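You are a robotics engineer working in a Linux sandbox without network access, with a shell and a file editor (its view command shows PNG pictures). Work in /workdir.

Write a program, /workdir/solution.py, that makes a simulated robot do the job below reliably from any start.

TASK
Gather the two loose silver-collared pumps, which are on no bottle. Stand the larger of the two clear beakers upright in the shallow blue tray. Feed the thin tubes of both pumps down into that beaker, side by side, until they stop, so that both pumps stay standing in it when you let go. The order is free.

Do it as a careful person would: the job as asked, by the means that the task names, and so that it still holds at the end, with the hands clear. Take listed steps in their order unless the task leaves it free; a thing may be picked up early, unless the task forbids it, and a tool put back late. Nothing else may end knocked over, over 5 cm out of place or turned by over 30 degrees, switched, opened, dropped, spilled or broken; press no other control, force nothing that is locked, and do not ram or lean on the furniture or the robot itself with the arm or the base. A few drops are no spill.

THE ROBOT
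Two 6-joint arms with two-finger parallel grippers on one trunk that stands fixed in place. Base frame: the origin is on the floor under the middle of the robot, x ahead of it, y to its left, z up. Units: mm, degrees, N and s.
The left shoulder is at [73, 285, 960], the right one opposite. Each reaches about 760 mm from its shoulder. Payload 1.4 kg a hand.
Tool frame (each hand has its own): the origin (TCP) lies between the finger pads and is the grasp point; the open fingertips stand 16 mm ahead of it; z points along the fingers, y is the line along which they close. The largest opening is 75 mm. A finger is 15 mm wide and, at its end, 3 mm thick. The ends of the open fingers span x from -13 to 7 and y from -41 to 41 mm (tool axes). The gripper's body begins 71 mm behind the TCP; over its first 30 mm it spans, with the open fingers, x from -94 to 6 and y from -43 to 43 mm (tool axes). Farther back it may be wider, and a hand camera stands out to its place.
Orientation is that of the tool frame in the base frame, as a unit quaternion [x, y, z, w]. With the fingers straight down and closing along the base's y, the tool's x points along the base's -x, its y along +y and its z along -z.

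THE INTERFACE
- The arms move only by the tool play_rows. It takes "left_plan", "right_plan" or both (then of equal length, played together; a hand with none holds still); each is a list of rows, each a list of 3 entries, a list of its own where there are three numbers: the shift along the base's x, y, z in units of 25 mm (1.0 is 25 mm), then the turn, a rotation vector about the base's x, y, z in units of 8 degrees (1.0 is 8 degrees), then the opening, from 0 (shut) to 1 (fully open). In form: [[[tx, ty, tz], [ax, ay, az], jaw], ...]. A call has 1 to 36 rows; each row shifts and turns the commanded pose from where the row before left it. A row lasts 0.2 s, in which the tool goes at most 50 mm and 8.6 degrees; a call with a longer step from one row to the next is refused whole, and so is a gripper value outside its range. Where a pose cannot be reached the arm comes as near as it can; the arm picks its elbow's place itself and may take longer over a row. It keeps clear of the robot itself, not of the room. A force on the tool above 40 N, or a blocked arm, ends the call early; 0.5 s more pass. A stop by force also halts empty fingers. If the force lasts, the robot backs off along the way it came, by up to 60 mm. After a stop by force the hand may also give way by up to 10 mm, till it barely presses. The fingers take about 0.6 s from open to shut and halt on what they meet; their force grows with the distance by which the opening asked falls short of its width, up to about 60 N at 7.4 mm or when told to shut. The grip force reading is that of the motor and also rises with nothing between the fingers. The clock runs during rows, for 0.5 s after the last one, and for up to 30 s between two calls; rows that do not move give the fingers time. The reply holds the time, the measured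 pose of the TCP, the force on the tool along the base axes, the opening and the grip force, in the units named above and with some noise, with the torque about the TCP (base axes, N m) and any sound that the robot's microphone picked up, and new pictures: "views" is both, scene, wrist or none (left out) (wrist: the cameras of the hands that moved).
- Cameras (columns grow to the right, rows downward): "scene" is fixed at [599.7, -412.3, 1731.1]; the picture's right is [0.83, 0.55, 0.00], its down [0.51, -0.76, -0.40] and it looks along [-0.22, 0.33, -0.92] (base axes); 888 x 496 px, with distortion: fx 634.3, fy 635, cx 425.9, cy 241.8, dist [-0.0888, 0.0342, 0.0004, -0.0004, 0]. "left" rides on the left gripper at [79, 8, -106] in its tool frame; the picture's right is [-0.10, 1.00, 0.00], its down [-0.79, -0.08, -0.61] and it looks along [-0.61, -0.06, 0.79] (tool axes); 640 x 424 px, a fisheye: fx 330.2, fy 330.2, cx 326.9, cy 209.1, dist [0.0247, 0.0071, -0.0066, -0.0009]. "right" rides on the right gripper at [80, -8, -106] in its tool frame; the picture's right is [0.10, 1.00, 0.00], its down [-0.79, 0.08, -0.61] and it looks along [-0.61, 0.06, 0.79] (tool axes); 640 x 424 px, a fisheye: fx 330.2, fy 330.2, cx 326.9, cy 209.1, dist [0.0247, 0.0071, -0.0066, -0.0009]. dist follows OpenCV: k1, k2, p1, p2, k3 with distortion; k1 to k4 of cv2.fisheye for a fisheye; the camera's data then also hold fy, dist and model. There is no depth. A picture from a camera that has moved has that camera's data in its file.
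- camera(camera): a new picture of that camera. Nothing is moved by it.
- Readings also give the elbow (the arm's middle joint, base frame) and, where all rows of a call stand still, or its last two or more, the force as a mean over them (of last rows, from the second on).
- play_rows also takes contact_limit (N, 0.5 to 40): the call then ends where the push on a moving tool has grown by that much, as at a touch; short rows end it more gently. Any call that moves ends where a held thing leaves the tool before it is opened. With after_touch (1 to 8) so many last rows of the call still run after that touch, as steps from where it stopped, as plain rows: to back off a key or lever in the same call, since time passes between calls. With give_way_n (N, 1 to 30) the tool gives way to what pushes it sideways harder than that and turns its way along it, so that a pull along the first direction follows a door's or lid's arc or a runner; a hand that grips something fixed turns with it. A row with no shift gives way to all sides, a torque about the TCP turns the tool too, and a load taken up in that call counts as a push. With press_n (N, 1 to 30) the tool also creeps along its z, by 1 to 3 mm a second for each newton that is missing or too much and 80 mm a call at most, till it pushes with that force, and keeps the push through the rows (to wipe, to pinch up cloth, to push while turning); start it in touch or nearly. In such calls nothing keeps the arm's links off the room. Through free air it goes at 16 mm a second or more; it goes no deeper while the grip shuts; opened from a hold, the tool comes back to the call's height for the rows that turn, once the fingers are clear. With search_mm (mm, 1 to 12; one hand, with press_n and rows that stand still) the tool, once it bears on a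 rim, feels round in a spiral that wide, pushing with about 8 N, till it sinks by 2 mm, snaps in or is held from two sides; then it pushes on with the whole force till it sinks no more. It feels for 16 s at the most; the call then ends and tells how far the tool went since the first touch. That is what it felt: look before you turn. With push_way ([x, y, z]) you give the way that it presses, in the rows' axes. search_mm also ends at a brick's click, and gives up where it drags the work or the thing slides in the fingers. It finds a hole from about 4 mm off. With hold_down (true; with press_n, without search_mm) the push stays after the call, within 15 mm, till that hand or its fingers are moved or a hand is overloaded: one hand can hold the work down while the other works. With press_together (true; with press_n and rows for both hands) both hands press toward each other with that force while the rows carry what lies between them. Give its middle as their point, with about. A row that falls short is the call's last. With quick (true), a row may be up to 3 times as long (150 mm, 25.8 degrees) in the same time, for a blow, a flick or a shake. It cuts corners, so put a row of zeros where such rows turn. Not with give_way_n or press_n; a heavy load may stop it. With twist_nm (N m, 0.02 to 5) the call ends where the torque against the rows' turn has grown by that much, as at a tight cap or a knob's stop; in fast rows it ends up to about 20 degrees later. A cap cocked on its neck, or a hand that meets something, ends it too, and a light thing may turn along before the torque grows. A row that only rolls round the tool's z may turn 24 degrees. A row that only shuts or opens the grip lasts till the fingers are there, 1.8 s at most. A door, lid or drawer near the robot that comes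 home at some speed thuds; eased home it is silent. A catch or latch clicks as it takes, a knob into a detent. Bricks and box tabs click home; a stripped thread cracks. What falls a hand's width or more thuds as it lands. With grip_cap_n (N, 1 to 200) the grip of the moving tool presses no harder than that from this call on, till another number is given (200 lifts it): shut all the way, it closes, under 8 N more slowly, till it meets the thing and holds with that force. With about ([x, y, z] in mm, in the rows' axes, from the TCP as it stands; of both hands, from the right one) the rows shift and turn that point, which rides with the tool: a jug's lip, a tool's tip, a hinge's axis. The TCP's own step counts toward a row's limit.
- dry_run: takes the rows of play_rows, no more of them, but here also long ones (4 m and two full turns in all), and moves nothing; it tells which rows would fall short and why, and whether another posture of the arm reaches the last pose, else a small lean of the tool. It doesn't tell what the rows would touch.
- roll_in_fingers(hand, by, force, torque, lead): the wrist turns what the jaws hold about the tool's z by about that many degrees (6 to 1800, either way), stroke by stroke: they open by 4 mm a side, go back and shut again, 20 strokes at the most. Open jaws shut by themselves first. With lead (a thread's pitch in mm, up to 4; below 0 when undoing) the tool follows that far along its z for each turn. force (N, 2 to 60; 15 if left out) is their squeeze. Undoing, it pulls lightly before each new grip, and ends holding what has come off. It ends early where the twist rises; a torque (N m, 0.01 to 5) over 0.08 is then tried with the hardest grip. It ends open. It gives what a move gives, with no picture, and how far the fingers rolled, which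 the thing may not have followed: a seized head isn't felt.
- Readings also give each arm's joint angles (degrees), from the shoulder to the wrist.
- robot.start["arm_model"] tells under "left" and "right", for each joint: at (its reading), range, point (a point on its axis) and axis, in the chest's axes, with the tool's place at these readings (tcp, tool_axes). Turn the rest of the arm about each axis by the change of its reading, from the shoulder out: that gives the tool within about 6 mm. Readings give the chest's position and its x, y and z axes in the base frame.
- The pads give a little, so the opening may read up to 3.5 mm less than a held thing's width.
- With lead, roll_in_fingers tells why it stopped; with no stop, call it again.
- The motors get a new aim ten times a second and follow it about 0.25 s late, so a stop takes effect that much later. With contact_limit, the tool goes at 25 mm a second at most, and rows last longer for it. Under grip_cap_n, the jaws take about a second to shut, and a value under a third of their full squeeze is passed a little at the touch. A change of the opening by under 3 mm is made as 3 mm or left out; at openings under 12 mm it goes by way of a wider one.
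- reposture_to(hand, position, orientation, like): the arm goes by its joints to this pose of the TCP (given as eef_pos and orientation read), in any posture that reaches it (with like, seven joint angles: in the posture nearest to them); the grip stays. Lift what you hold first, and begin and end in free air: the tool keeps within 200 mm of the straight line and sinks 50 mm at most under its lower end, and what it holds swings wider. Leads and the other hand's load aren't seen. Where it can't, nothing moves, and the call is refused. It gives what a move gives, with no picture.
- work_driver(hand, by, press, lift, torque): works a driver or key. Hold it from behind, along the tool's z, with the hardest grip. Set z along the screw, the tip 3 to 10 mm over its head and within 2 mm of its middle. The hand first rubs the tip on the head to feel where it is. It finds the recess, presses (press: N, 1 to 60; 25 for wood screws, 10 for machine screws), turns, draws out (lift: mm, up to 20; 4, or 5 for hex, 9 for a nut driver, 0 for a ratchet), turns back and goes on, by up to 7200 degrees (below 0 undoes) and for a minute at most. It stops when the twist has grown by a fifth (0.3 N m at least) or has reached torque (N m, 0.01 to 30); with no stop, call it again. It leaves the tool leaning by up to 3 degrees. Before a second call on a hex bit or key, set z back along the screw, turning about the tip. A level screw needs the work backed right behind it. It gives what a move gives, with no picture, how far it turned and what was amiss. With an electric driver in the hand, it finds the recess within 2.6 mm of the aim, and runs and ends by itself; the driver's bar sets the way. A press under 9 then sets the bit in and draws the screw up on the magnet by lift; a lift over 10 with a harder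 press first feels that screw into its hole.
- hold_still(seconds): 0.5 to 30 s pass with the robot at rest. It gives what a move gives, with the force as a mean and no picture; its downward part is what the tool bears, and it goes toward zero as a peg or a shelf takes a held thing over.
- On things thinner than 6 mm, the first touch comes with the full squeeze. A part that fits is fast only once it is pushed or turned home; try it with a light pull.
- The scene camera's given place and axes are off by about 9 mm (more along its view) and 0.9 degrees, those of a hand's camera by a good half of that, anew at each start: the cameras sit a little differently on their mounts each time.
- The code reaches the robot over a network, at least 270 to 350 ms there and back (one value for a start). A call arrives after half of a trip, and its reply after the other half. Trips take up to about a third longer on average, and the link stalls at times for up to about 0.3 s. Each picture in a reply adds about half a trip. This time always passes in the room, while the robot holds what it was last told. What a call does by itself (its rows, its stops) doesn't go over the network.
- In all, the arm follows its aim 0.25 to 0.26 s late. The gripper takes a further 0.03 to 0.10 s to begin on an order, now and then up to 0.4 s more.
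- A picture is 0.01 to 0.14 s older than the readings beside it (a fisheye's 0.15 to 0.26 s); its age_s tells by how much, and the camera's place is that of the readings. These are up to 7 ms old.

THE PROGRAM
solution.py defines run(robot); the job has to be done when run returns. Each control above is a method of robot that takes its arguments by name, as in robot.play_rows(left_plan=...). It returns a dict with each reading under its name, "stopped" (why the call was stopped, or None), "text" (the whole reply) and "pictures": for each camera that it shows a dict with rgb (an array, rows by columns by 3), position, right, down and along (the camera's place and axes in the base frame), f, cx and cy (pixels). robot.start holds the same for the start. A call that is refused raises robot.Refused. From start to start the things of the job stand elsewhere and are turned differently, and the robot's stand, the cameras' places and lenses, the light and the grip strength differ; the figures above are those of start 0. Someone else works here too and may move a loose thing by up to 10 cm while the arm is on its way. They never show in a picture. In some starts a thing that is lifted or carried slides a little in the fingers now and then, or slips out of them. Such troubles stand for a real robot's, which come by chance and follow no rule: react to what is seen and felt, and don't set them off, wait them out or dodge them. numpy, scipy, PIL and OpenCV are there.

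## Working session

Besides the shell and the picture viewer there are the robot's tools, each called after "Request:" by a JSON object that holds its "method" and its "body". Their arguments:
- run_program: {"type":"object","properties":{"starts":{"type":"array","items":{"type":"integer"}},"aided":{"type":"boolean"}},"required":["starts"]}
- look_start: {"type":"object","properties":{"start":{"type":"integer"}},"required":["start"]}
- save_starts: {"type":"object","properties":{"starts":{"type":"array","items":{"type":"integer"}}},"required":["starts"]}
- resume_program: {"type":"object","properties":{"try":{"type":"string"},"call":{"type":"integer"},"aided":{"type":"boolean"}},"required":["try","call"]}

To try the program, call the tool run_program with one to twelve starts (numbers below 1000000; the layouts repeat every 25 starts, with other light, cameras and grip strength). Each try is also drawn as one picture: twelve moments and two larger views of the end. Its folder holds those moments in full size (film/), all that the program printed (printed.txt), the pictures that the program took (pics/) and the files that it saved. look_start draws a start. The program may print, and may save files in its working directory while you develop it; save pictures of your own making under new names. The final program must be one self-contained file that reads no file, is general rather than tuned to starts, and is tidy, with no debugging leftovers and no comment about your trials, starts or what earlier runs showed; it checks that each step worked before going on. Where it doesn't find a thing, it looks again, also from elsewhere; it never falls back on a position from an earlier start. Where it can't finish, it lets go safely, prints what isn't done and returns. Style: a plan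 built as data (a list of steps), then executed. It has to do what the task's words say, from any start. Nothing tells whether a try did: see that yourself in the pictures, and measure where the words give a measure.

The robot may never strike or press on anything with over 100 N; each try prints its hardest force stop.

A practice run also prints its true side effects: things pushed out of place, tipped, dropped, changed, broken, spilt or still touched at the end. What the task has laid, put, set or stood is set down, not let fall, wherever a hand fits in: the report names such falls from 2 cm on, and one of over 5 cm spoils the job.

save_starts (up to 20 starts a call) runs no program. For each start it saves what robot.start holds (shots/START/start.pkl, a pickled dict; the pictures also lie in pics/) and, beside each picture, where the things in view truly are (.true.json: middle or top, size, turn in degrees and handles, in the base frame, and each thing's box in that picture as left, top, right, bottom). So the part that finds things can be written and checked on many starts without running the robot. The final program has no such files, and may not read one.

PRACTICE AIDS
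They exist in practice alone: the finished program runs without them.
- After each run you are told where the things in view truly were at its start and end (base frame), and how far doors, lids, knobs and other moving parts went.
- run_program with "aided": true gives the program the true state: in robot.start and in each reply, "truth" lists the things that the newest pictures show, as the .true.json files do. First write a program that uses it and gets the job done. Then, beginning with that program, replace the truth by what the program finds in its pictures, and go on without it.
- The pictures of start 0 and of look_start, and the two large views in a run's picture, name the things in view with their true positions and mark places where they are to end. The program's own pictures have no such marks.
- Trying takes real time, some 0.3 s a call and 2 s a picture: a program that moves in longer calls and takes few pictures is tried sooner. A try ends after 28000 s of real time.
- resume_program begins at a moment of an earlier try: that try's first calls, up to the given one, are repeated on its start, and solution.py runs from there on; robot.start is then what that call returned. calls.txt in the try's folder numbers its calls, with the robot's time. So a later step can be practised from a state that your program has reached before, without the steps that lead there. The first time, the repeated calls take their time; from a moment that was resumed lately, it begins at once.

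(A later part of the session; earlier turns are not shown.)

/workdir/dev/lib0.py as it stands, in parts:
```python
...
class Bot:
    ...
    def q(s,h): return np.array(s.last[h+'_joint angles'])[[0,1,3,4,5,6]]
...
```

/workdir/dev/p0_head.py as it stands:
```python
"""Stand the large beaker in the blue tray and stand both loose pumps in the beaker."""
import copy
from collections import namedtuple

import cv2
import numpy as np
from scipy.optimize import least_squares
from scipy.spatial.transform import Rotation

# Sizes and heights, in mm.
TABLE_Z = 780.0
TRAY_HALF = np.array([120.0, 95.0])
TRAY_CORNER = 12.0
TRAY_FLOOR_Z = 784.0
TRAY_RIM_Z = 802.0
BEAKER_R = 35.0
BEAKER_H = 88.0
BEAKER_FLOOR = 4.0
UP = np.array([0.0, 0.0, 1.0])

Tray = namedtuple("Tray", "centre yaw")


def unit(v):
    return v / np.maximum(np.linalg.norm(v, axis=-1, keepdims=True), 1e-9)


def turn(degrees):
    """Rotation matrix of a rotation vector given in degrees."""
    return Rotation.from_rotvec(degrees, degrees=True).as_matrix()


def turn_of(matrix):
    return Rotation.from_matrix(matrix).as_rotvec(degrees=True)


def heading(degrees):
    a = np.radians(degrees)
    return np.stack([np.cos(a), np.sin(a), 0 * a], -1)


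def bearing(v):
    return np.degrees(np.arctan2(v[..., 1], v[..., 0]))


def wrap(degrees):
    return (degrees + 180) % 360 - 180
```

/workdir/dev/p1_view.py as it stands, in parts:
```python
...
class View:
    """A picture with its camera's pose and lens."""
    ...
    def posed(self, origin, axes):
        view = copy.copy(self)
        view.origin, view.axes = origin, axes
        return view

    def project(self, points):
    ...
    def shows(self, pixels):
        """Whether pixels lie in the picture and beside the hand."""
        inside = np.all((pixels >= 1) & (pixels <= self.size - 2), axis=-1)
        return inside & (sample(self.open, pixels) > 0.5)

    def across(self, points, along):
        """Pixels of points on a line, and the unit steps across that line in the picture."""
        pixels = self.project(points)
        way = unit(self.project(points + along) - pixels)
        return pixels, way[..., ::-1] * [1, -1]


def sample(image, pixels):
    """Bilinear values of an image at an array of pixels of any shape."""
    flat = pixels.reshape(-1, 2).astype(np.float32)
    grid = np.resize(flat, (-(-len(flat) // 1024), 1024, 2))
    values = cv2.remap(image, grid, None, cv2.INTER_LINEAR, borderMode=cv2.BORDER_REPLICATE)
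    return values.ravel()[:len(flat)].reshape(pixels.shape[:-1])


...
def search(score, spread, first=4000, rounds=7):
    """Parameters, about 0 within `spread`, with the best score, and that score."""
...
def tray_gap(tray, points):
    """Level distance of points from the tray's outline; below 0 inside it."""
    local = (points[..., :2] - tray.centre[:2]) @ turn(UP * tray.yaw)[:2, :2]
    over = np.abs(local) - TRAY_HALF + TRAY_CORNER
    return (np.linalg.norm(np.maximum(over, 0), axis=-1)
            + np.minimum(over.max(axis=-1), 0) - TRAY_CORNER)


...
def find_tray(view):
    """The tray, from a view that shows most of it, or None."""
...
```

View /workdir/tmp/a.png

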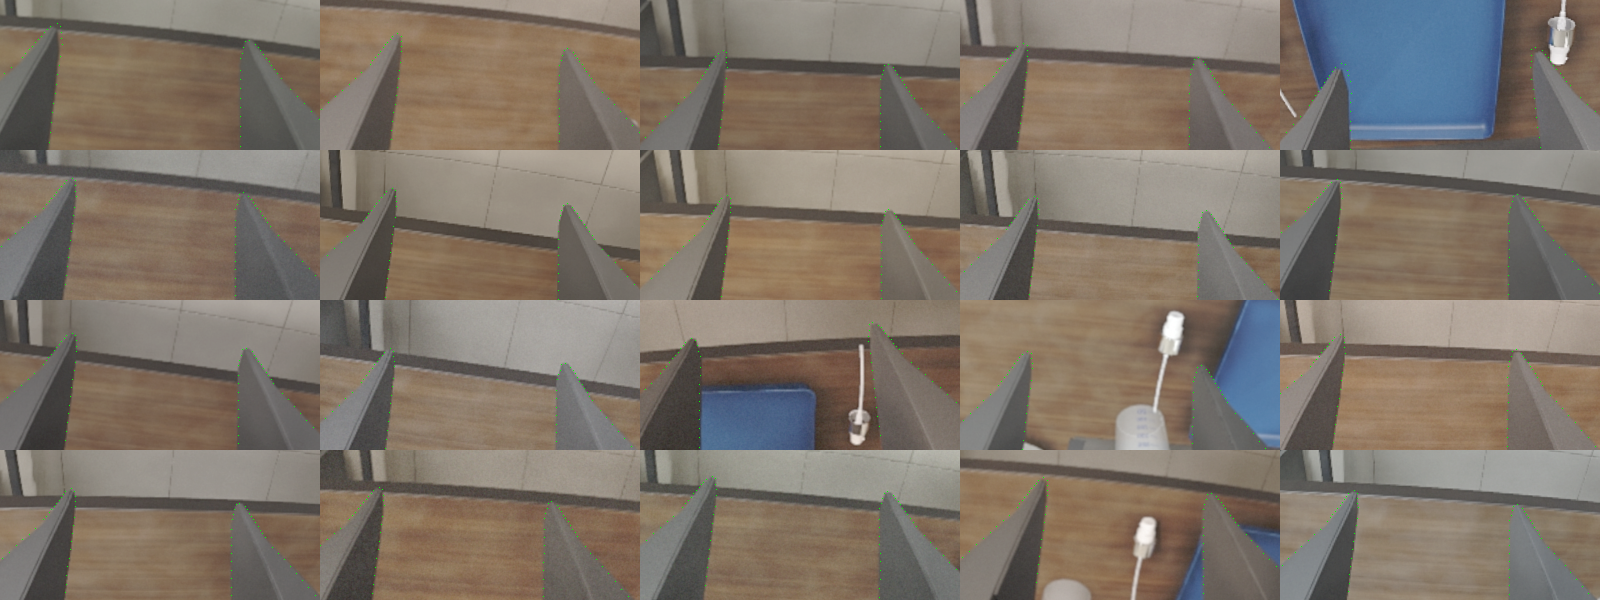

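```bash
cd /workdir; cat > tmp/t8.py <<'E'
import pickle,json,sys,time
DBG=[]
exec(open('dev/p0_head.py').read()+open('dev/p1_view.py').read())
np.set_printoptions(precision=2,suppress=True,linewidth=200)
def model(k,w=75):
    OUT=np.array([[6.5,k[0],k[1]],[6.5,k[2],k[3]],[6.5,k[4],-44]],float)
    INN=np.array([[6.5,k[7],k[1]],[k[5],k[7],k[1]],[k[6],k[7],-20]],float)
    P=[];A=[]
    for sg in (-1,1):
        for line,o,ns in ((OUT,1,(10,6)),(INN,-1,(4,10))):
            for a,b,n in zip(line,line[1:],ns):
                for t in np.linspace(.15,.85,n):
                    P.append((a+t*(b-a)+[0,w/2,0])*[1,sg,1]);A.append(unit(b-a)*[1,sg,1]*o*sg)
        for _ in range(3): P.append(np.array([6.5,sg*(w/2+1.5),k[1]]));A.append(np.array([0,1.,0]))
    return np.array(P),np.array(A)
def toolview(s,h):
    v=View(s['pictures'][h]); R=Rotation.from_quat(s[h+'_orientation']).as_matrix(); p=np.array(s[h+'_eef_pos'])
    return v.posed((v.origin-p)@R,R.T@v.axes)
def resp(v,px,n):
    a,b=px+1.5*n,px-1.5*n
    return np.hypot(sample(v.light,a)-sample(v.light,b),2*(sample(v.tint,a)-sample(v.tint,b)))
V=[toolview(pickle.load(open(f'shots/{i}/start.pkl','rb')),h) for i in range(40) for h in ('left','right')]
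k=np.array([3,16,8,-12,20,-4,-30,0.])
for it in range(3):
    P,A=model(k); E=[];X=[]
    for v in V:
        def score(x):
            px,n=v.across(P-(x@v.axes.T)[:,None],A)
            return np.sqrt(np.minimum(resp(v,px,n),.5)).mean(1)
        x,sc=search(score,[11,11,20],20000); x=v.axes@x; X.append(np.r_[x,sc])
        px,n=v.across(P-x,A); st=np.arange(-3,3.1,.1); r=resp(v,px[:,None]+n[:,None]*st[:,None],n[:,None])
        E.append((px+n*st[r.argmax(1)][:,None],n))
    X=np.array(X); print(X.mean(0),X.std(0),X[:,3].min(),np.array([x[:3]@v.axes for x,v in zip(X,V)]).std(0))
    def f(z):
        P,A=model(z[:8]); x=z[8:].reshape(-1,3)
        return np.r_[np.concatenate([((v.project(P-xx)-e)*n).sum(1) for v,xx,(e,n) in zip(V,x,E)]),x.mean(0)*3,(z[:8]-k)*.1]
    r=least_squares(f,np.r_[k,X[:,:3].ravel()],loss='cauchy',f_scale=.5,max_nfev=8); k=r.x[:8]; print(k,np.median(np.abs(r.fun)),np.abs(r.x[8:].reshape(-1,3)-X[:,:3]).max(0))
E
time python3 tmp/t8.py
```

```text
[0.41 0.2  0.05 0.63] [4.88 3.16 5.58 0.04] 0.5265715718269348 [3.12 3.78 6.39]
[  2.94  15.35   7.64 -11.61  20.98  -6.02 -31.81   0.12] 0.34182589132514335 [0.95 0.52 0.88]
[0.42 0.16 0.02 0.65] [4.9  3.16 5.57 0.04] 0.5490695834159851 [3.14 3.76 6.42]
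[  2.65  14.69   7.35 -12.25  20.43  -6.47 -31.11  -0.07] 0.3320526562890692 [1.09 0.73 2.88]
[-0.04  0.16 -0.01  0.65] [4.89 3.16 5.57 0.04] 0.553000807762146 [3.12 3.74 6.41]
[  2.71  14.71   7.39 -12.24  20.48  -6.5  -31.33  -0.03] 0.32144765499683664 [0.81 0.18 1.75]
real	0m57.880s
user	1m2.202s
sys	0m0.424s
```

```bash
cd /workdir
python3 - <<'E'
s=open('/workdir/dev/p0_head.py').read()
s=s.replace('''UP =''','''COLLAR_R = 13.0
HEAD_END = -34.0  # along a pump, from the middle of its collar
TUBE_END = 113.0
UP =''',1).replace('''Tray = namedtuple("Tray", "centre yaw")
''','''Tray = namedtuple("Tray", "centre yaw")
Beaker = namedtuple("Beaker", "foot axis")
Pump = namedtuple("Pump", "collar way bow")  # way: toward the tube; bow: the tip's offset
''').replace("TRAY_CORNER = 12.0","TRAY_CORNER = 13.0")
open('/workdir/dev/p0_head.py','w').write(s)
E
cat > dev/p2_things.py <<'E'
def ground(tray, points):
    """Height of what things stand on at these places."""
    return np.where(tray_gap(tray, points) < -8, TRAY_FLOOR_Z, TABLE_Z)


# ---------------------------------------------------------------- the beaker

def beaker_score(view, beaker):
    """How well each of many beakers' rim, foot and sides show in the view (1: everywhere)."""
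    foot, axis = beaker.foot[:, None], beaker.axis[:, None]
    side = unit(np.cross(axis, view.origin - foot))
    front = np.cross(side, axis)
    a = np.linspace(0, 2 * np.pi, 28, endpoint=False)[:, None]
    out, round_ = np.cos(a) * side + np.sin(a) * front, np.cos(a) * front - np.sin(a) * side
    away = np.sum((view.origin - foot) * front, axis=-1, keepdims=True)
    graze = np.clip(BEAKER_R / away, 0, 1)
    heights = np.linspace(10, BEAKER_H - 10, 6)[:, None]
    points = [foot + BEAKER_H * axis + (BEAKER_R - 0.5) * out, foot + axis + (BEAKER_R - 0.5) * out]
    points += [foot + heights * axis + BEAKER_R * (graze * front + hand * np.sqrt(1 - graze ** 2) * side)
               for hand in (1, -1)]
    along = [round_, round_, axis + 0 * heights, -axis + 0 * heights]
    pixels, step = view.across(np.concatenate(points, 1), np.concatenate(along, 1))
    inner, outer = pixels - 2 * step, pixels + 2 * step
    light_in, light_out = sample(view.light, inner), sample(view.light, outer)
    edge = light_in - light_out + np.abs(sample(view.tint, outer)) - np.abs(sample(view.tint, inner))
    ridge = sample(view.light, pixels) - np.maximum(light_in, light_out)
    seen = np.tanh(np.maximum(edge / 0.15, ridge / 0.04)) * (np.abs(sample(view.tint, inner)) < 0.25)
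    return np.mean(seen * view.shows(pixels), axis=1)


def standing_beakers(tray, near, v):
    foot = near + np.c_[v[:, :2], np.zeros(len(v))]
    foot[:, 2] = ground(tray, foot)
    return Beaker(foot, np.tile(UP, (len(v), 1)))


def first(things):
    return type(things)(*(part[0] for part in things))


def find_beaker(view, tray, near, spread):
    """The best fitting upright beaker within `spread` of `near`, and its score."""
    best, score = search(lambda v: beaker_score(view, standing_beakers(tray, near, v)),
                         spread, first=int(2000 + np.prod(spread) / 3))
    return first(standing_beakers(tray, near, best[None])), score


# ---------------------------------------------------------------- the pumps

def tube_points(pump, lengths):
    lengths = np.asarray(lengths, float)[:, None]
    bent = (np.maximum(lengths - 20, 0) / (TUBE_END - 20)) ** 2
    return pump.collar[..., None, :] + lengths * pump.way[..., None, :] + bent * pump.bow[..., None, :]


def tube_tip(pump):
    return pump.collar + TUBE_END * pump.way + pump.bow


def contrast(view, bright, *dark, full=0.5):
    """Whether the bright pixels stand out from the dark ones, from -1 to 1; 0 where hidden."""
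    step = sample(view.light, bright) - np.max([sample(view.light, d) for d in dark], axis=0)
    return np.tanh(step / full) * view.shows(bright)


def tube_score(view, pump, full=0.5):
    """How well each of many pumps' thin white tube and its end show in the view."""
    points = tube_points(pump, np.r_[np.linspace(26, TUBE_END - 2, 16), TUBE_END + 3])
    pixels, step = view.across(points, pump.way[:, None])
    step *= 1 + 3 * view.focal[0] / np.linalg.norm(points - view.origin, axis=-1, keepdims=True)
    ridge = contrast(view, pixels, pixels + step, pixels - step, full=full)
    return ridge[:, :-2].mean(axis=1), ridge[:, -2] - np.maximum(ridge[:, -1], 0)


def head_score(view, pump):
    """How well each of many pumps' white head shows in the view, at its sides and at its end."""
    collar, way = pump.collar[:, None], pump.way[:, None]
    side = unit(np.cross(way, view.origin - collar))
    lengths, radii = np.array([[-30, -25, -21, -16]]).T, np.array([[8, 8, 8, 10]]).T
    middles = np.tile(collar + lengths * way, (1, 2, 1))
    outs = np.concatenate([side * np.ones((4, 1)), -side * np.ones((4, 1))], 1)
    radii = np.tile(radii, (2, 1))
    sides = contrast(view, view.project(middles + (radii - 2) * outs),
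                     view.project(middles + (radii + 3) * outs), full=0.8)
    facing = np.sign(np.sum((view.origin - collar) * way, axis=-1, keepdims=True))
    a = np.radians([[-35], [0], [35]])
    end = collar + HEAD_END * way + 7.5 * (np.sin(a) * side + np.cos(a) * facing * np.cross(side, way))
    ends = contrast(view, view.project(end + 2 * way), view.project(end - 2.5 * way), full=0.8)
    return sides.mean(axis=1), ends.mean(axis=1)


def pump_score(view, pump):
    tube, tip = tube_score(view, pump)
    sides, end = head_score(view, pump)
    return 0.45 * tube + 0.05 * tip + 0.3 * sides + 0.2 * end


def lying_pumps(tray, head, yaw, v):
    """Pumps lying flat, by their head's shift, their turn and their tube's bow."""
    way = heading(yaw + v[:, 2])
    collar = head + np.c_[v[:, :2], np.zeros(len(v))] + 22 * way
    collar[:, 2] = ground(tray, collar) + COLLAR_R
    return Pump(collar, way, np.cross(UP, way) * np.clip(v[:, 3:], -8, 8))


def fit_lying_pump(view, tray, head, yaw, spread_mm, spread_deg):
    best, score = search(lambda v: pump_score(view, lying_pumps(tray, head, yaw, v)),
                         [spread_mm, spread_mm, spread_deg, 7], first=6000, rounds=9)
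    return first(lying_pumps(tray, head, yaw, best[None])), score


def is_loose(view, pump):
    """A pump on no bottle has a metal collar and the table or the tray close beside its tube."""
    side = np.cross(UP, pump.way)
    beside = tube_points(pump, np.linspace(-30, 70, 11))[:, None] + np.array([[-16], [16]]) * side
    bare = np.mean(np.abs(sample(view.tint, view.project(beside))) > 0.08)
    collar = sample(view.light, view.project(pump.collar + np.linspace(-8, 8, 9)[:, None] * side))
    head = sample(view.light, view.project(tube_points(pump, [-26, -18])))
    return bare, head.min() - collar.min()


def find_pumps(view, tray):
    """The loose pumps that lie in view, within the work area."""
    cell = 2.0
    x, y = np.meshgrid(*(np.arange(low, high, cell) for low, high in WORK_AREA), indexing="ij")
    points = np.stack([x, y, np.full_like(x, TABLE_Z + COLLAR_R)], -1)
    pixels = view.project(points)
    light = sample(view.light, pixels)
    light = light - cv2.morphologyEx(light, cv2.MORPH_OPEN, np.ones((15, 15)))
    white = cv2.morphologyEx(((light > 0.7) & view.shows(pixels)).astype(np.uint8), cv2.MORPH_OPEN, np.ones((5, 5)))
    blur = cv2.GaussianBlur(light * white, (0, 0), 3)
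    peaks = (blur == cv2.dilate(blur, np.ones((11, 11)))) & (blur > 0.35)
    found = []
    for head in points[peaks]:
        pump, score = fit_lying_pump(view, tray, head, 0, 6, 180)
        if score > 0.45:
            pump, score = fit_lying_pump(view, tray, pump.collar - 22 * pump.way, bearing(pump.way), 6, 6)
        found.append((pump, score, is_loose(view, pump)))
    return found


E
cat > tmp/t9.py <<'E'
import pickle,json,sys,time
DBG=[];WORK_AREA=((250,760),(-520,450))
exec(open('dev/p0_head.py').read()+open('dev/p1_view.py').read()+open('dev/p2_things.py').read())
np.set_printoptions(precision=1,suppress=True,linewidth=200)
for i in range(0,40):
    s=pickle.load(open(f'shots/{i}/start.pkl','rb')); th=json.load(open(f'shots/{i}/pics/000_scene.true.json'))['things']
    g=lambda n:[t for t in th if t['name']==n and 'centre' in t]
    v=View(s['pictures']['scene']); T=find_tray(v); t0=time.time()
    if T is None: print(i,'no tray'); continue
    tt=g('pump tray')[0]; Rz=turn(UP*((tt['yaw']-T.yaw+90)%180-90))
    w=lambda p:(Rz@(p-T.centre)+tt['centre'])[:2]
    b,sc=find_beaker(v,T,np.array([505,-35,0.]),[255,485])
    B=np.array(g('large beaker')[0]['centre'])
    b2,sc2=find_beaker(v,T,np.array([505,150,0.]),[255,250])
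    t1=time.time()
    P=[np.array(t['centre'])+[-47*np.sign(-t['yaw']),0,0] for t in g('spare treatment pump')]
    f=sorted(find_pumps(v,T),key=lambda a:-a[1]); o=''
    for p,c,l in f[:4]:
        e=min([w(p.collar)-q[:2] for q in P],key=np.linalg.norm)
        o+=' | %.2f %s %.0f %.2f %.1f'%(c,e if np.linalg.norm(e)<20 else 'X',(bearing(Rz@p.way)+90)%180-90,*l)
    print(i,w(b.foot)-B[:2],'%.2f %.2f'%(sc,sc2),o,len(f),'%.1f %.1f'%(t1-t0,time.time()-t1))
E
python3 tmp/t9.py
```

```text
0 [0.9 1.1] 0.66 0.49  | 0.93 [0.9 0.6] -0 1.00 0.7 | 0.77 [-1.7  0.6] -0 0.64 0.7 | 0.40 X -7 0.00 2.7 | 0.33 X 80 0.36 0.3 4 0.8 0.3
1 [-1.6  2.7] 0.60 0.47  | 0.91 [0.4 2. ] -0 1.00 0.7 | 0.79 [ 0.7 -0.4] -1 1.00 0.7 | 0.34 X 90 0.00 0.1 | 0.31 X 70 0.36 0.2 4 0.7 0.3
2 [0.6 0.2] 0.71 0.43  | 0.92 [1.2 1.5] -0 1.00 0.8 | 0.89 [0.3 1.2] -1 1.00 0.9 | 0.31 X 86 0.00 0.8 | 0.24 X 87 0.00 -0.4 4 0.7 0.3
3 [-0.8  0.3] 0.68 0.39  | 0.89 [0.4 0. ] -0 1.00 0.6 | 0.86 [ 0.5 -0.3] -0 1.00 0.7 | 0.44 X -1 0.00 0.8 3 0.8 0.3
4 [-1.8  0.6] 0.72 0.48  | 0.86 [-0.6 -1.1] -1 0.95 0.9 | 0.73 [1.1 1.4] 0 0.18 0.6 | 0.41 X -87 0.00 0.0 | 0.40 X 14 0.00 0.3 5 0.7 0.4
5 [ 1.1 -0.3] 0.70 0.41  | 0.91 [ 1.5 -0.6] 0 1.00 0.9 | 0.68 [-1.8  0.5] 0 1.00 1.0 | 0.29 X -0 0.64 -0.6 3 0.8 0.3
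6 [-0.6 -3.1] 0.72 0.37  | 0.93 [-0.9 -1.9] -0 1.00 0.7 | 0.89 [-0.5  2.7] -0 1.00 0.5 | 0.43 X -10 0.00 1.2 | 0.31 X 64 0.14 0.2 6 0.8 0.4
7 [-0.6  1. ] 0.67 0.58  | 0.88 [ 0.3 -0.6] 0 1.00 0.8 | 0.85 [-0.   0.3] -0 1.00 0.7 | 0.42 X 18 0.00 0.5 | 0.40 X -85 0.00 0.1 4 0.7 0.3
8 [ 0.4 -0.4] 0.73 0.34  | 0.93 [-0.1 -1.1] 0 1.00 0.9 | 0.89 [-1.2  0.8] 0 1.00 0.6 | 0.27 X -45 0.00 1.0 | 0.26 X 76 0.09 -0.1 6 0.8 0.4
9 [-1.6 -5.6] 0.65 0.37  | 0.87 [-1.7  3.6] -1 1.00 0.6 | 0.85 [-2.2 -2.9] -0 0.86 0.6 | 0.53 X 81 0.50 1.1 3 0.8 0.3
10 [ 2. -4.] 0.78 0.50  | 0.89 [ 0.6 -2.5] 0 1.00 0.7 | 0.85 [-2.3  3.6] 0 1.00 0.7 | 0.39 X -83 0.00 0.1 | 0.39 X -84 0.50 1.2 7 0.7 0.5
11 [-2.9 -5.2] 0.69 0.45  | 0.85 [-1.1  3.2] -1 1.00 0.7 | 0.84 [-3.4 -2.8] -0 1.00 0.8 | 0.53 X -12 0.59 0.0 | 0.44 X 16 0.00 0.4 7 0.7 0.6
12 [0.8 2.9] 0.59 0.50  | 0.81 [-2.6 -1.9] 1 0.36 0.7 | 0.76 [2.1 1.2] 0 0.27 0.6 | 0.70 X 13 0.00 0.5 | 0.55 X 85 0.59 0.8 10 0.7 0.8
13 [-1.   2.7] 0.72 0.54  | 0.93 [1.1 1.4] -0 1.00 0.8 | 0.83 [-0.3 -0.5] -0 1.00 0.7 | 0.41 X -87 0.00 0.0 | 0.37 X 74 0.36 0.2 5 0.7 0.4
14 [-3.  -2.1] 0.70 0.43  | 0.91 [-1.1  0.8] -1 0.86 0.9 | 0.69 X 12 0.00 1.1 | 0.45 [ 1.7 -3.5] 11 0.27 1.5 | 0.39 X 18 0.00 0.7 7 0.7 0.5
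15 [-0.7 -2.8] 0.71 0.44  | 0.88 [-2.7 -1.7] -0 0.82 0.9 | 0.67 [-4.   3.7] 0 0.73 0.5 | 0.25 X -82 0.45 -0.4 3 0.8 0.3
16 [1.2 2.1] 0.71 0.48  | 0.88 [0.6 0.3] 0 0.95 0.6 | 0.79 [-0.9 -0.5] -0 0.50 0.4 2 0.7 0.2
17 [-1.1 -1.6] 0.75 0.42  | 0.93 [-0.6 -1.5] 0 0.77 0.9 | 0.78 [-2.3  0.9] 0 0.27 0.4 2 0.7 0.2
18 [-0.5 -0.6] 0.68 0.38  | 0.89 [-0.2  0.5] -0 1.00 0.5 | 0.86 [-0.1 -0.6] -0 1.00 0.9 | 0.47 X -5 0.00 0.9 | 0.33 X -73 0.00 0.2 7 0.7 0.5
19 [-3.  -3.4] 0.67 0.51  | 0.85 [0.5 2. ] -1 1.00 0.7 | 0.84 [-0.7 -1.5] -1 1.00 0.8 2 0.7 0.2
20 no tray
21 [ 0.6 -4.8] 0.65 0.55  | 0.91 [-0.6 -5.2] -0 1.00 0.6 | 0.86 [-4.5  0.8] 0 0.91 0.6 | 0.52 X 16 0.00 0.4 | 0.40 X -87 0.00 0.0 4 0.7 0.4
22 [ 4.  -1.2] 0.68 0.47  | 0.93 [2.8 0.8] 1 1.00 0.7 | 0.80 [-1.6 -0.4] -0 0.91 0.7 | 0.40 X -87 0.00 0.0 | 0.36 X 71 0.41 0.1 6 0.7 0.5
23 [ 0.3 -2.1] 0.61 0.51  | 0.83 [-2.8 -1.7] 0 0.91 0.7 | 0.76 [-4.7  2.2] -0 0.95 0.6 | 0.65 X 13 0.00 0.5 | 0.43 X -84 0.00 -0.0 5 0.7 0.4
24 [-3.8  3.3] 0.64 0.44  | 0.89 [ 1.6 -1.1] -1 1.00 0.8 | 0.82 [0.1 2. ] 0 1.00 0.9 | 0.47 X -1 0.00 0.6 | 0.39 X 90 0.00 0.1 11 0.8 0.8
25 [-0.9 -2.4] 0.71 0.42  | 0.90 [-0.2 -1.8] -0 1.00 0.7 | 0.80 [0.1 2.5] -0 1.00 0.7 | 0.54 X 72 1.00 0.5 | 0.40 X -84 0.00 0.2 8 0.7 0.6
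26 [-1.5  0.6] 0.76 0.48  | 0.88 [0.7 0.8] 0 1.00 0.7 | 0.76 [ 0.1 -0.7] -0 1.00 0.6 | 0.51 X 1 0.64 0.7 | 0.40 X 19 0.00 0.4 8 0.7 0.6
27 [-0.8 -1.8] 0.59 0.39  | 0.88 [-2.1  1.9] -0 1.00 0.6 | 0.80 [ 0.4 -0.7] -0 0.45 0.6 | 0.27 X 86 0.50 0.6 | 0.20 X 6 0.00 1.3 5 0.7 0.4
28 [-0.6  0.2] 0.67 0.42  | 0.92 [ 0.7 -0.4] -0 1.00 0.9 | 0.91 [-0.  -0.2] -0 1.00 0.7 | 0.41 X -3 0.00 0.7 | 0.37 X 80 0.05 0.1 11 0.7 0.7
29 [-1.5 -0.8] 0.70 0.41  | 0.94 [-1.   0.3] -0 1.00 0.6 | 0.85 [ 0.6 -0.3] -0 0.91 1.3 | 0.40 X -0 0.36 0.9 | 0.36 X 83 0.50 1.1 6 0.7 0.4
30 [ 1.5 -1.7] 0.54 0.42  | 0.94 [-2.7  0.9] -0 1.00 1.5 | 0.81 [ 0.8 -1.9] 1 0.45 0.8 | 0.42 X 6 0.00 0.6 | 0.28 X -4 0.00 -0.1 4 0.7 0.3
31 [-0.1  2.9] 0.63 0.45  | 0.89 [ 2.2 -2. ] -0 1.00 0.5 | 0.84 [1.  1.6] -0 0.95 0.7 | 0.47 X -8 0.00 0.8 | 0.47 X 6 0.73 1.0 9 0.7 0.7
32 [-1.  -0.1] 0.70 0.41  | 0.92 [ 0.4 -0.5] 0 1.00 0.8 | 0.86 [-0.5  0.9] -0 1.00 0.6 | 0.41 X 15 0.00 0.2 | 0.40 X -85 0.00 0.1 5 0.7 0.4
33 [-1.  -0.1] 0.72 0.39  | 0.90 [-0.2 -1. ] 0 0.95 0.7 | 0.86 [-1.3  0. ] -0 0.95 0.5 | 0.32 X -76 0.05 0.1 3 0.7 0.3
34 [-1.7 -0.1] 0.69 0.42  | 0.90 [-0.5 -0.1] -0 0.95 0.9 | 0.85 [-0.1  0.5] -0 1.00 0.7 | 0.67 X 14 0.00 0.6 | 0.44 X -85 0.00 0.1 8 0.7 0.6
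35 [ 0.1 -0.4] 0.69 0.46  | 0.94 [-0.8  0.3] 0 1.00 0.7 | 0.88 [ 1.4 -1. ] 0 1.00 1.3 | 0.42 X 4 0.00 0.7 | 0.33 X -83 0.50 0.8 8 0.7 0.5
36 [ 1.4 -2.7] 0.57 0.48  | 0.87 [-4.1 -3.3] -0 1.00 0.8 | 0.84 [-1.6  4.8] -1 1.00 0.7 | 0.25 X 80 0.50 0.4 3 0.7 0.3
37 [0.6 2.6] 0.67 0.37  | 0.85 [2.  0.8] 1 0.50 0.5 | 0.84 [-3.2 -1.6] -0 1.00 0.7 | 0.43 X 1 0.00 0.2 | 0.36 X 85 0.50 1.0 6 0.7 0.4
38 [-1.8 -3.1] 0.67 0.50  | 0.88 [-1.  -1.8] 0 1.00 0.6 | 0.87 [-0.4  3. ] -0 1.00 0.6 | 0.40 X 17 0.00 0.7 | 0.39 X -89 0.00 -0.0 6 0.7 0.4
39 [-2.7 -1.3] 0.73 0.52  | 0.88 [-0.5  0.5] -1 0.82 0.9 | 0.85 [-1.4 -0.4] -1 0.77 0.6 | 0.74 X 13 0.00 0.6 | 0.42 X -86 0.00 0.0 5 0.7 0.4
```

```bash
cd /workdir; ls; wc -l dev/*; cat dev/p0_head.py dev/p1_view.py
```

```text
dev
pics
runs
shots
solution.py
start0
tmp
   22 dev/e1.py
   30 dev/e2.py
    6 dev/e3.py
   88 dev/lib0.py
   54 dev/p0_head.py
  183 dev/p1_view.py
  141 dev/p2_things.py
  524 total
"""Stand the large beaker in the blue tray and stand both loose pumps in the beaker."""
import copy
from collections import namedtuple

import cv2
import numpy as np
from scipy.optimize import least_squares
from scipy.spatial.transform import Rotation

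# Sizes and heights, in mm.
TABLE_Z = 780.0
TRAY_HALF = np.array([120.0, 95.0])
TRAY_CORNER = 13.0
TRAY_FLOOR_Z = 784.0
TRAY_RIM_Z = 802.0
BEAKER_R = 35.0
BEAKER_H = 88.0
BEAKER_FLOOR = 4.0
COLLAR_R = 13.0
HEAD_END = -34.0  # along a pump, from the middle of its collar
TUBE_END = 113.0
UP = np.array([0.0, 0.0, 1.0])

Tray = namedtuple("Tray", "centre yaw")
Beaker = namedtuple("Beaker", "foot axis")
Pump = namedtuple("Pump", "collar way bow")  # way: toward the tube; bow: the tip's offset


def unit(v):
    return v / np.maximum(np.linalg.norm(v, axis=-1, keepdims=True), 1e-9)


def turn(degrees):
    """Rotation matrix of a rotation vector given in degrees."""
    return Rotation.from_rotvec(degrees, degrees=True).as_matrix()


def turn_of(matrix):
    return Rotation.from_matrix(matrix).as_rotvec(degrees=True)


def heading(degrees):
    a = np.radians(degrees)
    return np.stack([np.cos(a), np.sin(a), 0 * a], -1)


def bearing(v):
    return np.degrees(np.arctan2(v[..., 1], v[..., 0]))


def wrap(degrees):
    return (degrees + 180) % 360 - 180


# ---------------------------------------------------------------- pictures

class View:
    """A picture with its camera's pose and lens."""

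    def __init__(self, picture):
        self.origin = np.array(picture["position"], float)
        self.axes = Rotation.from_matrix(
            np.array([picture["right"], picture["down"], picture["along"]]).T).as_matrix()
        self.focal = np.array([picture["f"], picture.get("fy", picture["f"])])
        self.centre = np.array([picture["cx"], picture["cy"]])
        self.lens = np.array(picture.get("dist", np.zeros(5)), float)
        self.fisheye = picture.get("model") == "fisheye"
        rgb = cv2.GaussianBlur(np.asarray(picture["rgb"], np.float32), (0, 0), 0.7)
        red, _, blue = cv2.split(rgb)
        tint = (blue - red) / (blue + red + 10)
        self.tint = tint - np.median(tint[np.abs(tint) < 0.15])  # tray > grey = 0 > wood
        self.blue = self.tint * (blue + red + 10)
        self.light = np.log(rgb.min(axis=2) + 12)
        self.size = np.array(tint.shape[::-1])
        self.open = np.ones_like(tint)  # 0 where the hand hides the room

    def posed(self, origin, axes):
        view = copy.copy(self)
        view.origin, view.axes = origin, axes
        return view

    def project(self, points):
        x, y, z = np.moveaxis((points - self.origin) @ self.axes, -1, 0)
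        k = self.lens
        if self.fisheye:
            r = np.hypot(x, y) + 1e-9
            t = np.minimum(np.arctan2(r, z), 1.4)
            gain = t * np.polyval([k[3], k[2], k[1], k[0], 1], t * t) / r
            u, v = x * gain, y * gain
        else:
            x, y = x / z, y / z
            r2 = x * x + y * y
            gain = np.polyval([k[4], k[1], k[0], 1], r2)
            u = x * gain + 2 * k[2] * x * y + k[3] * (r2 + 2 * x * x)
            v = y * gain + 2 * k[3] * x * y + k[2] * (r2 + 2 * y * y)
        return np.stack([u, v], -1) * self.focal + self.centre

    def rays(self, pixels):
        """Lines of sight of pixels, in the camera's axes."""
        flat = (np.asarray(pixels, float).reshape(-1, 2) - self.centre) / self.focal
        k = self.lens
        if not self.fisheye:
            flat = cv2.undistortPoints(flat[:, None], np.eye(3), k)[:, 0]
            return unit(np.c_[flat, np.ones(len(flat))])
        t = r = np.linalg.norm(flat, axis=1) + 1e-9
        for _ in range(6):
            t = r / np.polyval([k[3], k[2], k[1], k[0], 1], t * t)
        return np.c_[flat * (np.sin(t) / r)[:, None], np.cos(t)]

    def on_level(self, rays, z):
        """Where lines of sight meet the height z."""
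        ways = rays @ self.axes.T
        return self.origin + ways * ((z - self.origin[2]) / np.minimum(ways[:, 2], -0.02))[:, None]

    def shows(self, pixels):
        """Whether pixels lie in the picture and beside the hand."""
        inside = np.all((pixels >= 1) & (pixels <= self.size - 2), axis=-1)
        return inside & (sample(self.open, pixels) > 0.5)

    def across(self, points, along):
        """Pixels of points on a line, and the unit steps across that line in the picture."""
        pixels = self.project(points)
        way = unit(self.project(points + along) - pixels)
        return pixels, way[..., ::-1] * [1, -1]


def sample(image, pixels):
    """Bilinear values of an image at an array of pixels of any shape."""
    flat = pixels.reshape(-1, 2).astype(np.float32)
    grid = np.resize(flat, (-(-len(flat) // 1024), 1024, 2))
    values = cv2.remap(image, grid, None, cv2.INTER_LINEAR, borderMode=cv2.BORDER_REPLICATE)
    return values.ravel()[:len(flat)].reshape(pixels.shape[:-1])


def robust_fit(misfit, spread, scales):
    """Parameters, about 0 within `spread`, that null most of `misfit`."""
    x = np.zeros(len(spread))
    for scale in np.repeat(scales, 3):
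        weight = 0.3 / max(scale, 1) / (1 + (misfit(x) / scale) ** 2)
        x = least_squares(lambda v: np.r_[misfit(v) * weight, v / spread], x,
                          x_scale=spread, max_nfev=4).x
    return x


def search(score, spread, first=4000, rounds=7):
    """Parameters, about 0 within `spread`, with the best score, and that score."""
    rng = np.random.default_rng(0)
    spread = np.array(spread, float)
    step = spread * 1.5 / first ** (1 / len(spread))
    tries = rng.uniform(-1, 1, (first, len(spread))) * spread
    for shrink in 0.7 ** np.arange(rounds + 1):
        values = np.concatenate([score(part) for part in np.array_split(tries, len(tries) // 500)])
        best = tries[np.argsort(-values)[:int(8 + 50 * shrink)]]
        nearby = best[np.arange(700) % len(best)] + rng.normal(size=(700, len(spread))) * step * shrink
        tries = np.vstack([best, nearby])
    return best[0], values.max()


# ---------------------------------------------------------------- the tray

def tray_gap(tray, points):
    """Level distance of points from the tray's outline; below 0 inside it."""
    local = (points[..., :2] - tray.centre[:2]) @ turn(UP * tray.yaw)[:2, :2]
    over = np.abs(local) - TRAY_HALF + TRAY_CORNER
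    return (np.linalg.norm(np.maximum(over, 0), axis=-1)
            + np.minimum(over.max(axis=-1), 0) - TRAY_CORNER)


def tray_misfit(view, rays, tray):
    """How many pixels each line of sight passes outside the tray's rim."""
    rim = view.on_level(rays, TRAY_RIM_Z)
    return tray_gap(tray, rim) * view.focal[0] / np.linalg.norm(rim - view.origin, axis=1)


def blue_outlines(view):
    """Lines of sight along the edge of each large blue patch."""
    mask = cv2.morphologyEx((view.tint > 0.17).astype(np.uint8), cv2.MORPH_OPEN, np.ones((3, 3)))
    contours = cv2.findContours(mask, cv2.RETR_EXTERNAL, cv2.CHAIN_APPROX_NONE)[0]
    edges = [c[view.shows(c[:, 0]), 0] for c in contours if cv2.contourArea(c) > 250]
    return [view.rays(edge[::2]) for edge in edges if len(edge) > 20]


def rim_edge(view, tray):
    """Lines of sight where the blue ends most sharply near the tray's expected rim."""
    corners = np.array([[1, 1, 0], [-1, 1, 0], [-1, -1, 0], [1, -1, 0]]) * [*TRAY_HALF, 0]
    corners = corners @ turn(UP * tray.yaw).T + [*tray.centre[:2], TRAY_RIM_Z]
    sides = np.roll(corners, -1, axis=0) - corners
    points = corners + np.linspace(0.08, 0.92, 50)[:, None, None] * sides
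    pixels, inward = view.across(points, unit(sides))
    steps = np.arange(-6, 6.1, 0.25)
    line = pixels[..., None, :] + inward[..., None, :] * steps[:, None]
    rise = sample(view.blue, line + inward[..., None, :]) - sample(view.blue, line - inward[..., None, :])
    edge = pixels + inward * steps[rise.argmax(axis=-1)][..., None]
    good = ((rise.max(axis=-1) > 10) & (sample(view.tint, edge + 2 * inward) > 0.15)
            & view.shows(edge - 3 * inward) & view.shows(edge + 3 * inward))
    return view.rays(edge[good]) if good.any() else np.zeros((0, 3))


def find_tray(view):
    """The tray, from a view that shows most of it, or None."""
    for rays in sorted(blue_outlines(view), key=len, reverse=True):
        rim = view.on_level(rays, TRAY_RIM_Z)[:, :2].astype(np.float32)
        (x, y), sides, yaw = cv2.minAreaRect(rim)
        if np.abs(np.sort(sides)[::-1] - 2 * TRAY_HALF).max() > 25:
            continue
        yaw += 90 * (sides[1] > sides[0])

        def tray(v):
            return Tray(np.array([x + v[0], y + v[1], TRAY_FLOOR_Z]), yaw + v[2])

        edge = rim_edge(view, tray(np.zeros(3)))
        return tray(robust_fit(lambda v: tray_misfit(view, edge, tray(v)), np.full(3, 10.0), (4, 2)))
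    return None


def register(view, tray, pivot, spread):
    """The shift and the turn about `pivot` that lay the view's picture on the tray, or None."""
    def moved(v):
        spin = turn(v[3:])
        return view.posed(pivot + v[:3] + spin @ (view.origin - pivot), spin @ view.axes)

    near = [rays for rays in blue_outlines(view)
            if np.median(tray_gap(tray, view.on_level(rays, TRAY_RIM_Z))) < 45]
    if not near:
        return None
    outline = np.vstack(near)
    fix = robust_fit(lambda v: tray_misfit(moved(v), outline, tray), spread, (24, 10, 4))
    for _ in range(2):
        edge = rim_edge(moved(fix), tray)
        if len(edge) < 30:
            return None
        fix = robust_fit(lambda v: tray_misfit(moved(v), edge, tray), spread, (24, 4, 1))
    left = tray_misfit(moved(fix), edge, tray)
    DBG.append((left, edge, moved(fix)))
    return fix if np.mean(np.abs(left) < 1.2) > 0.75 else None
```

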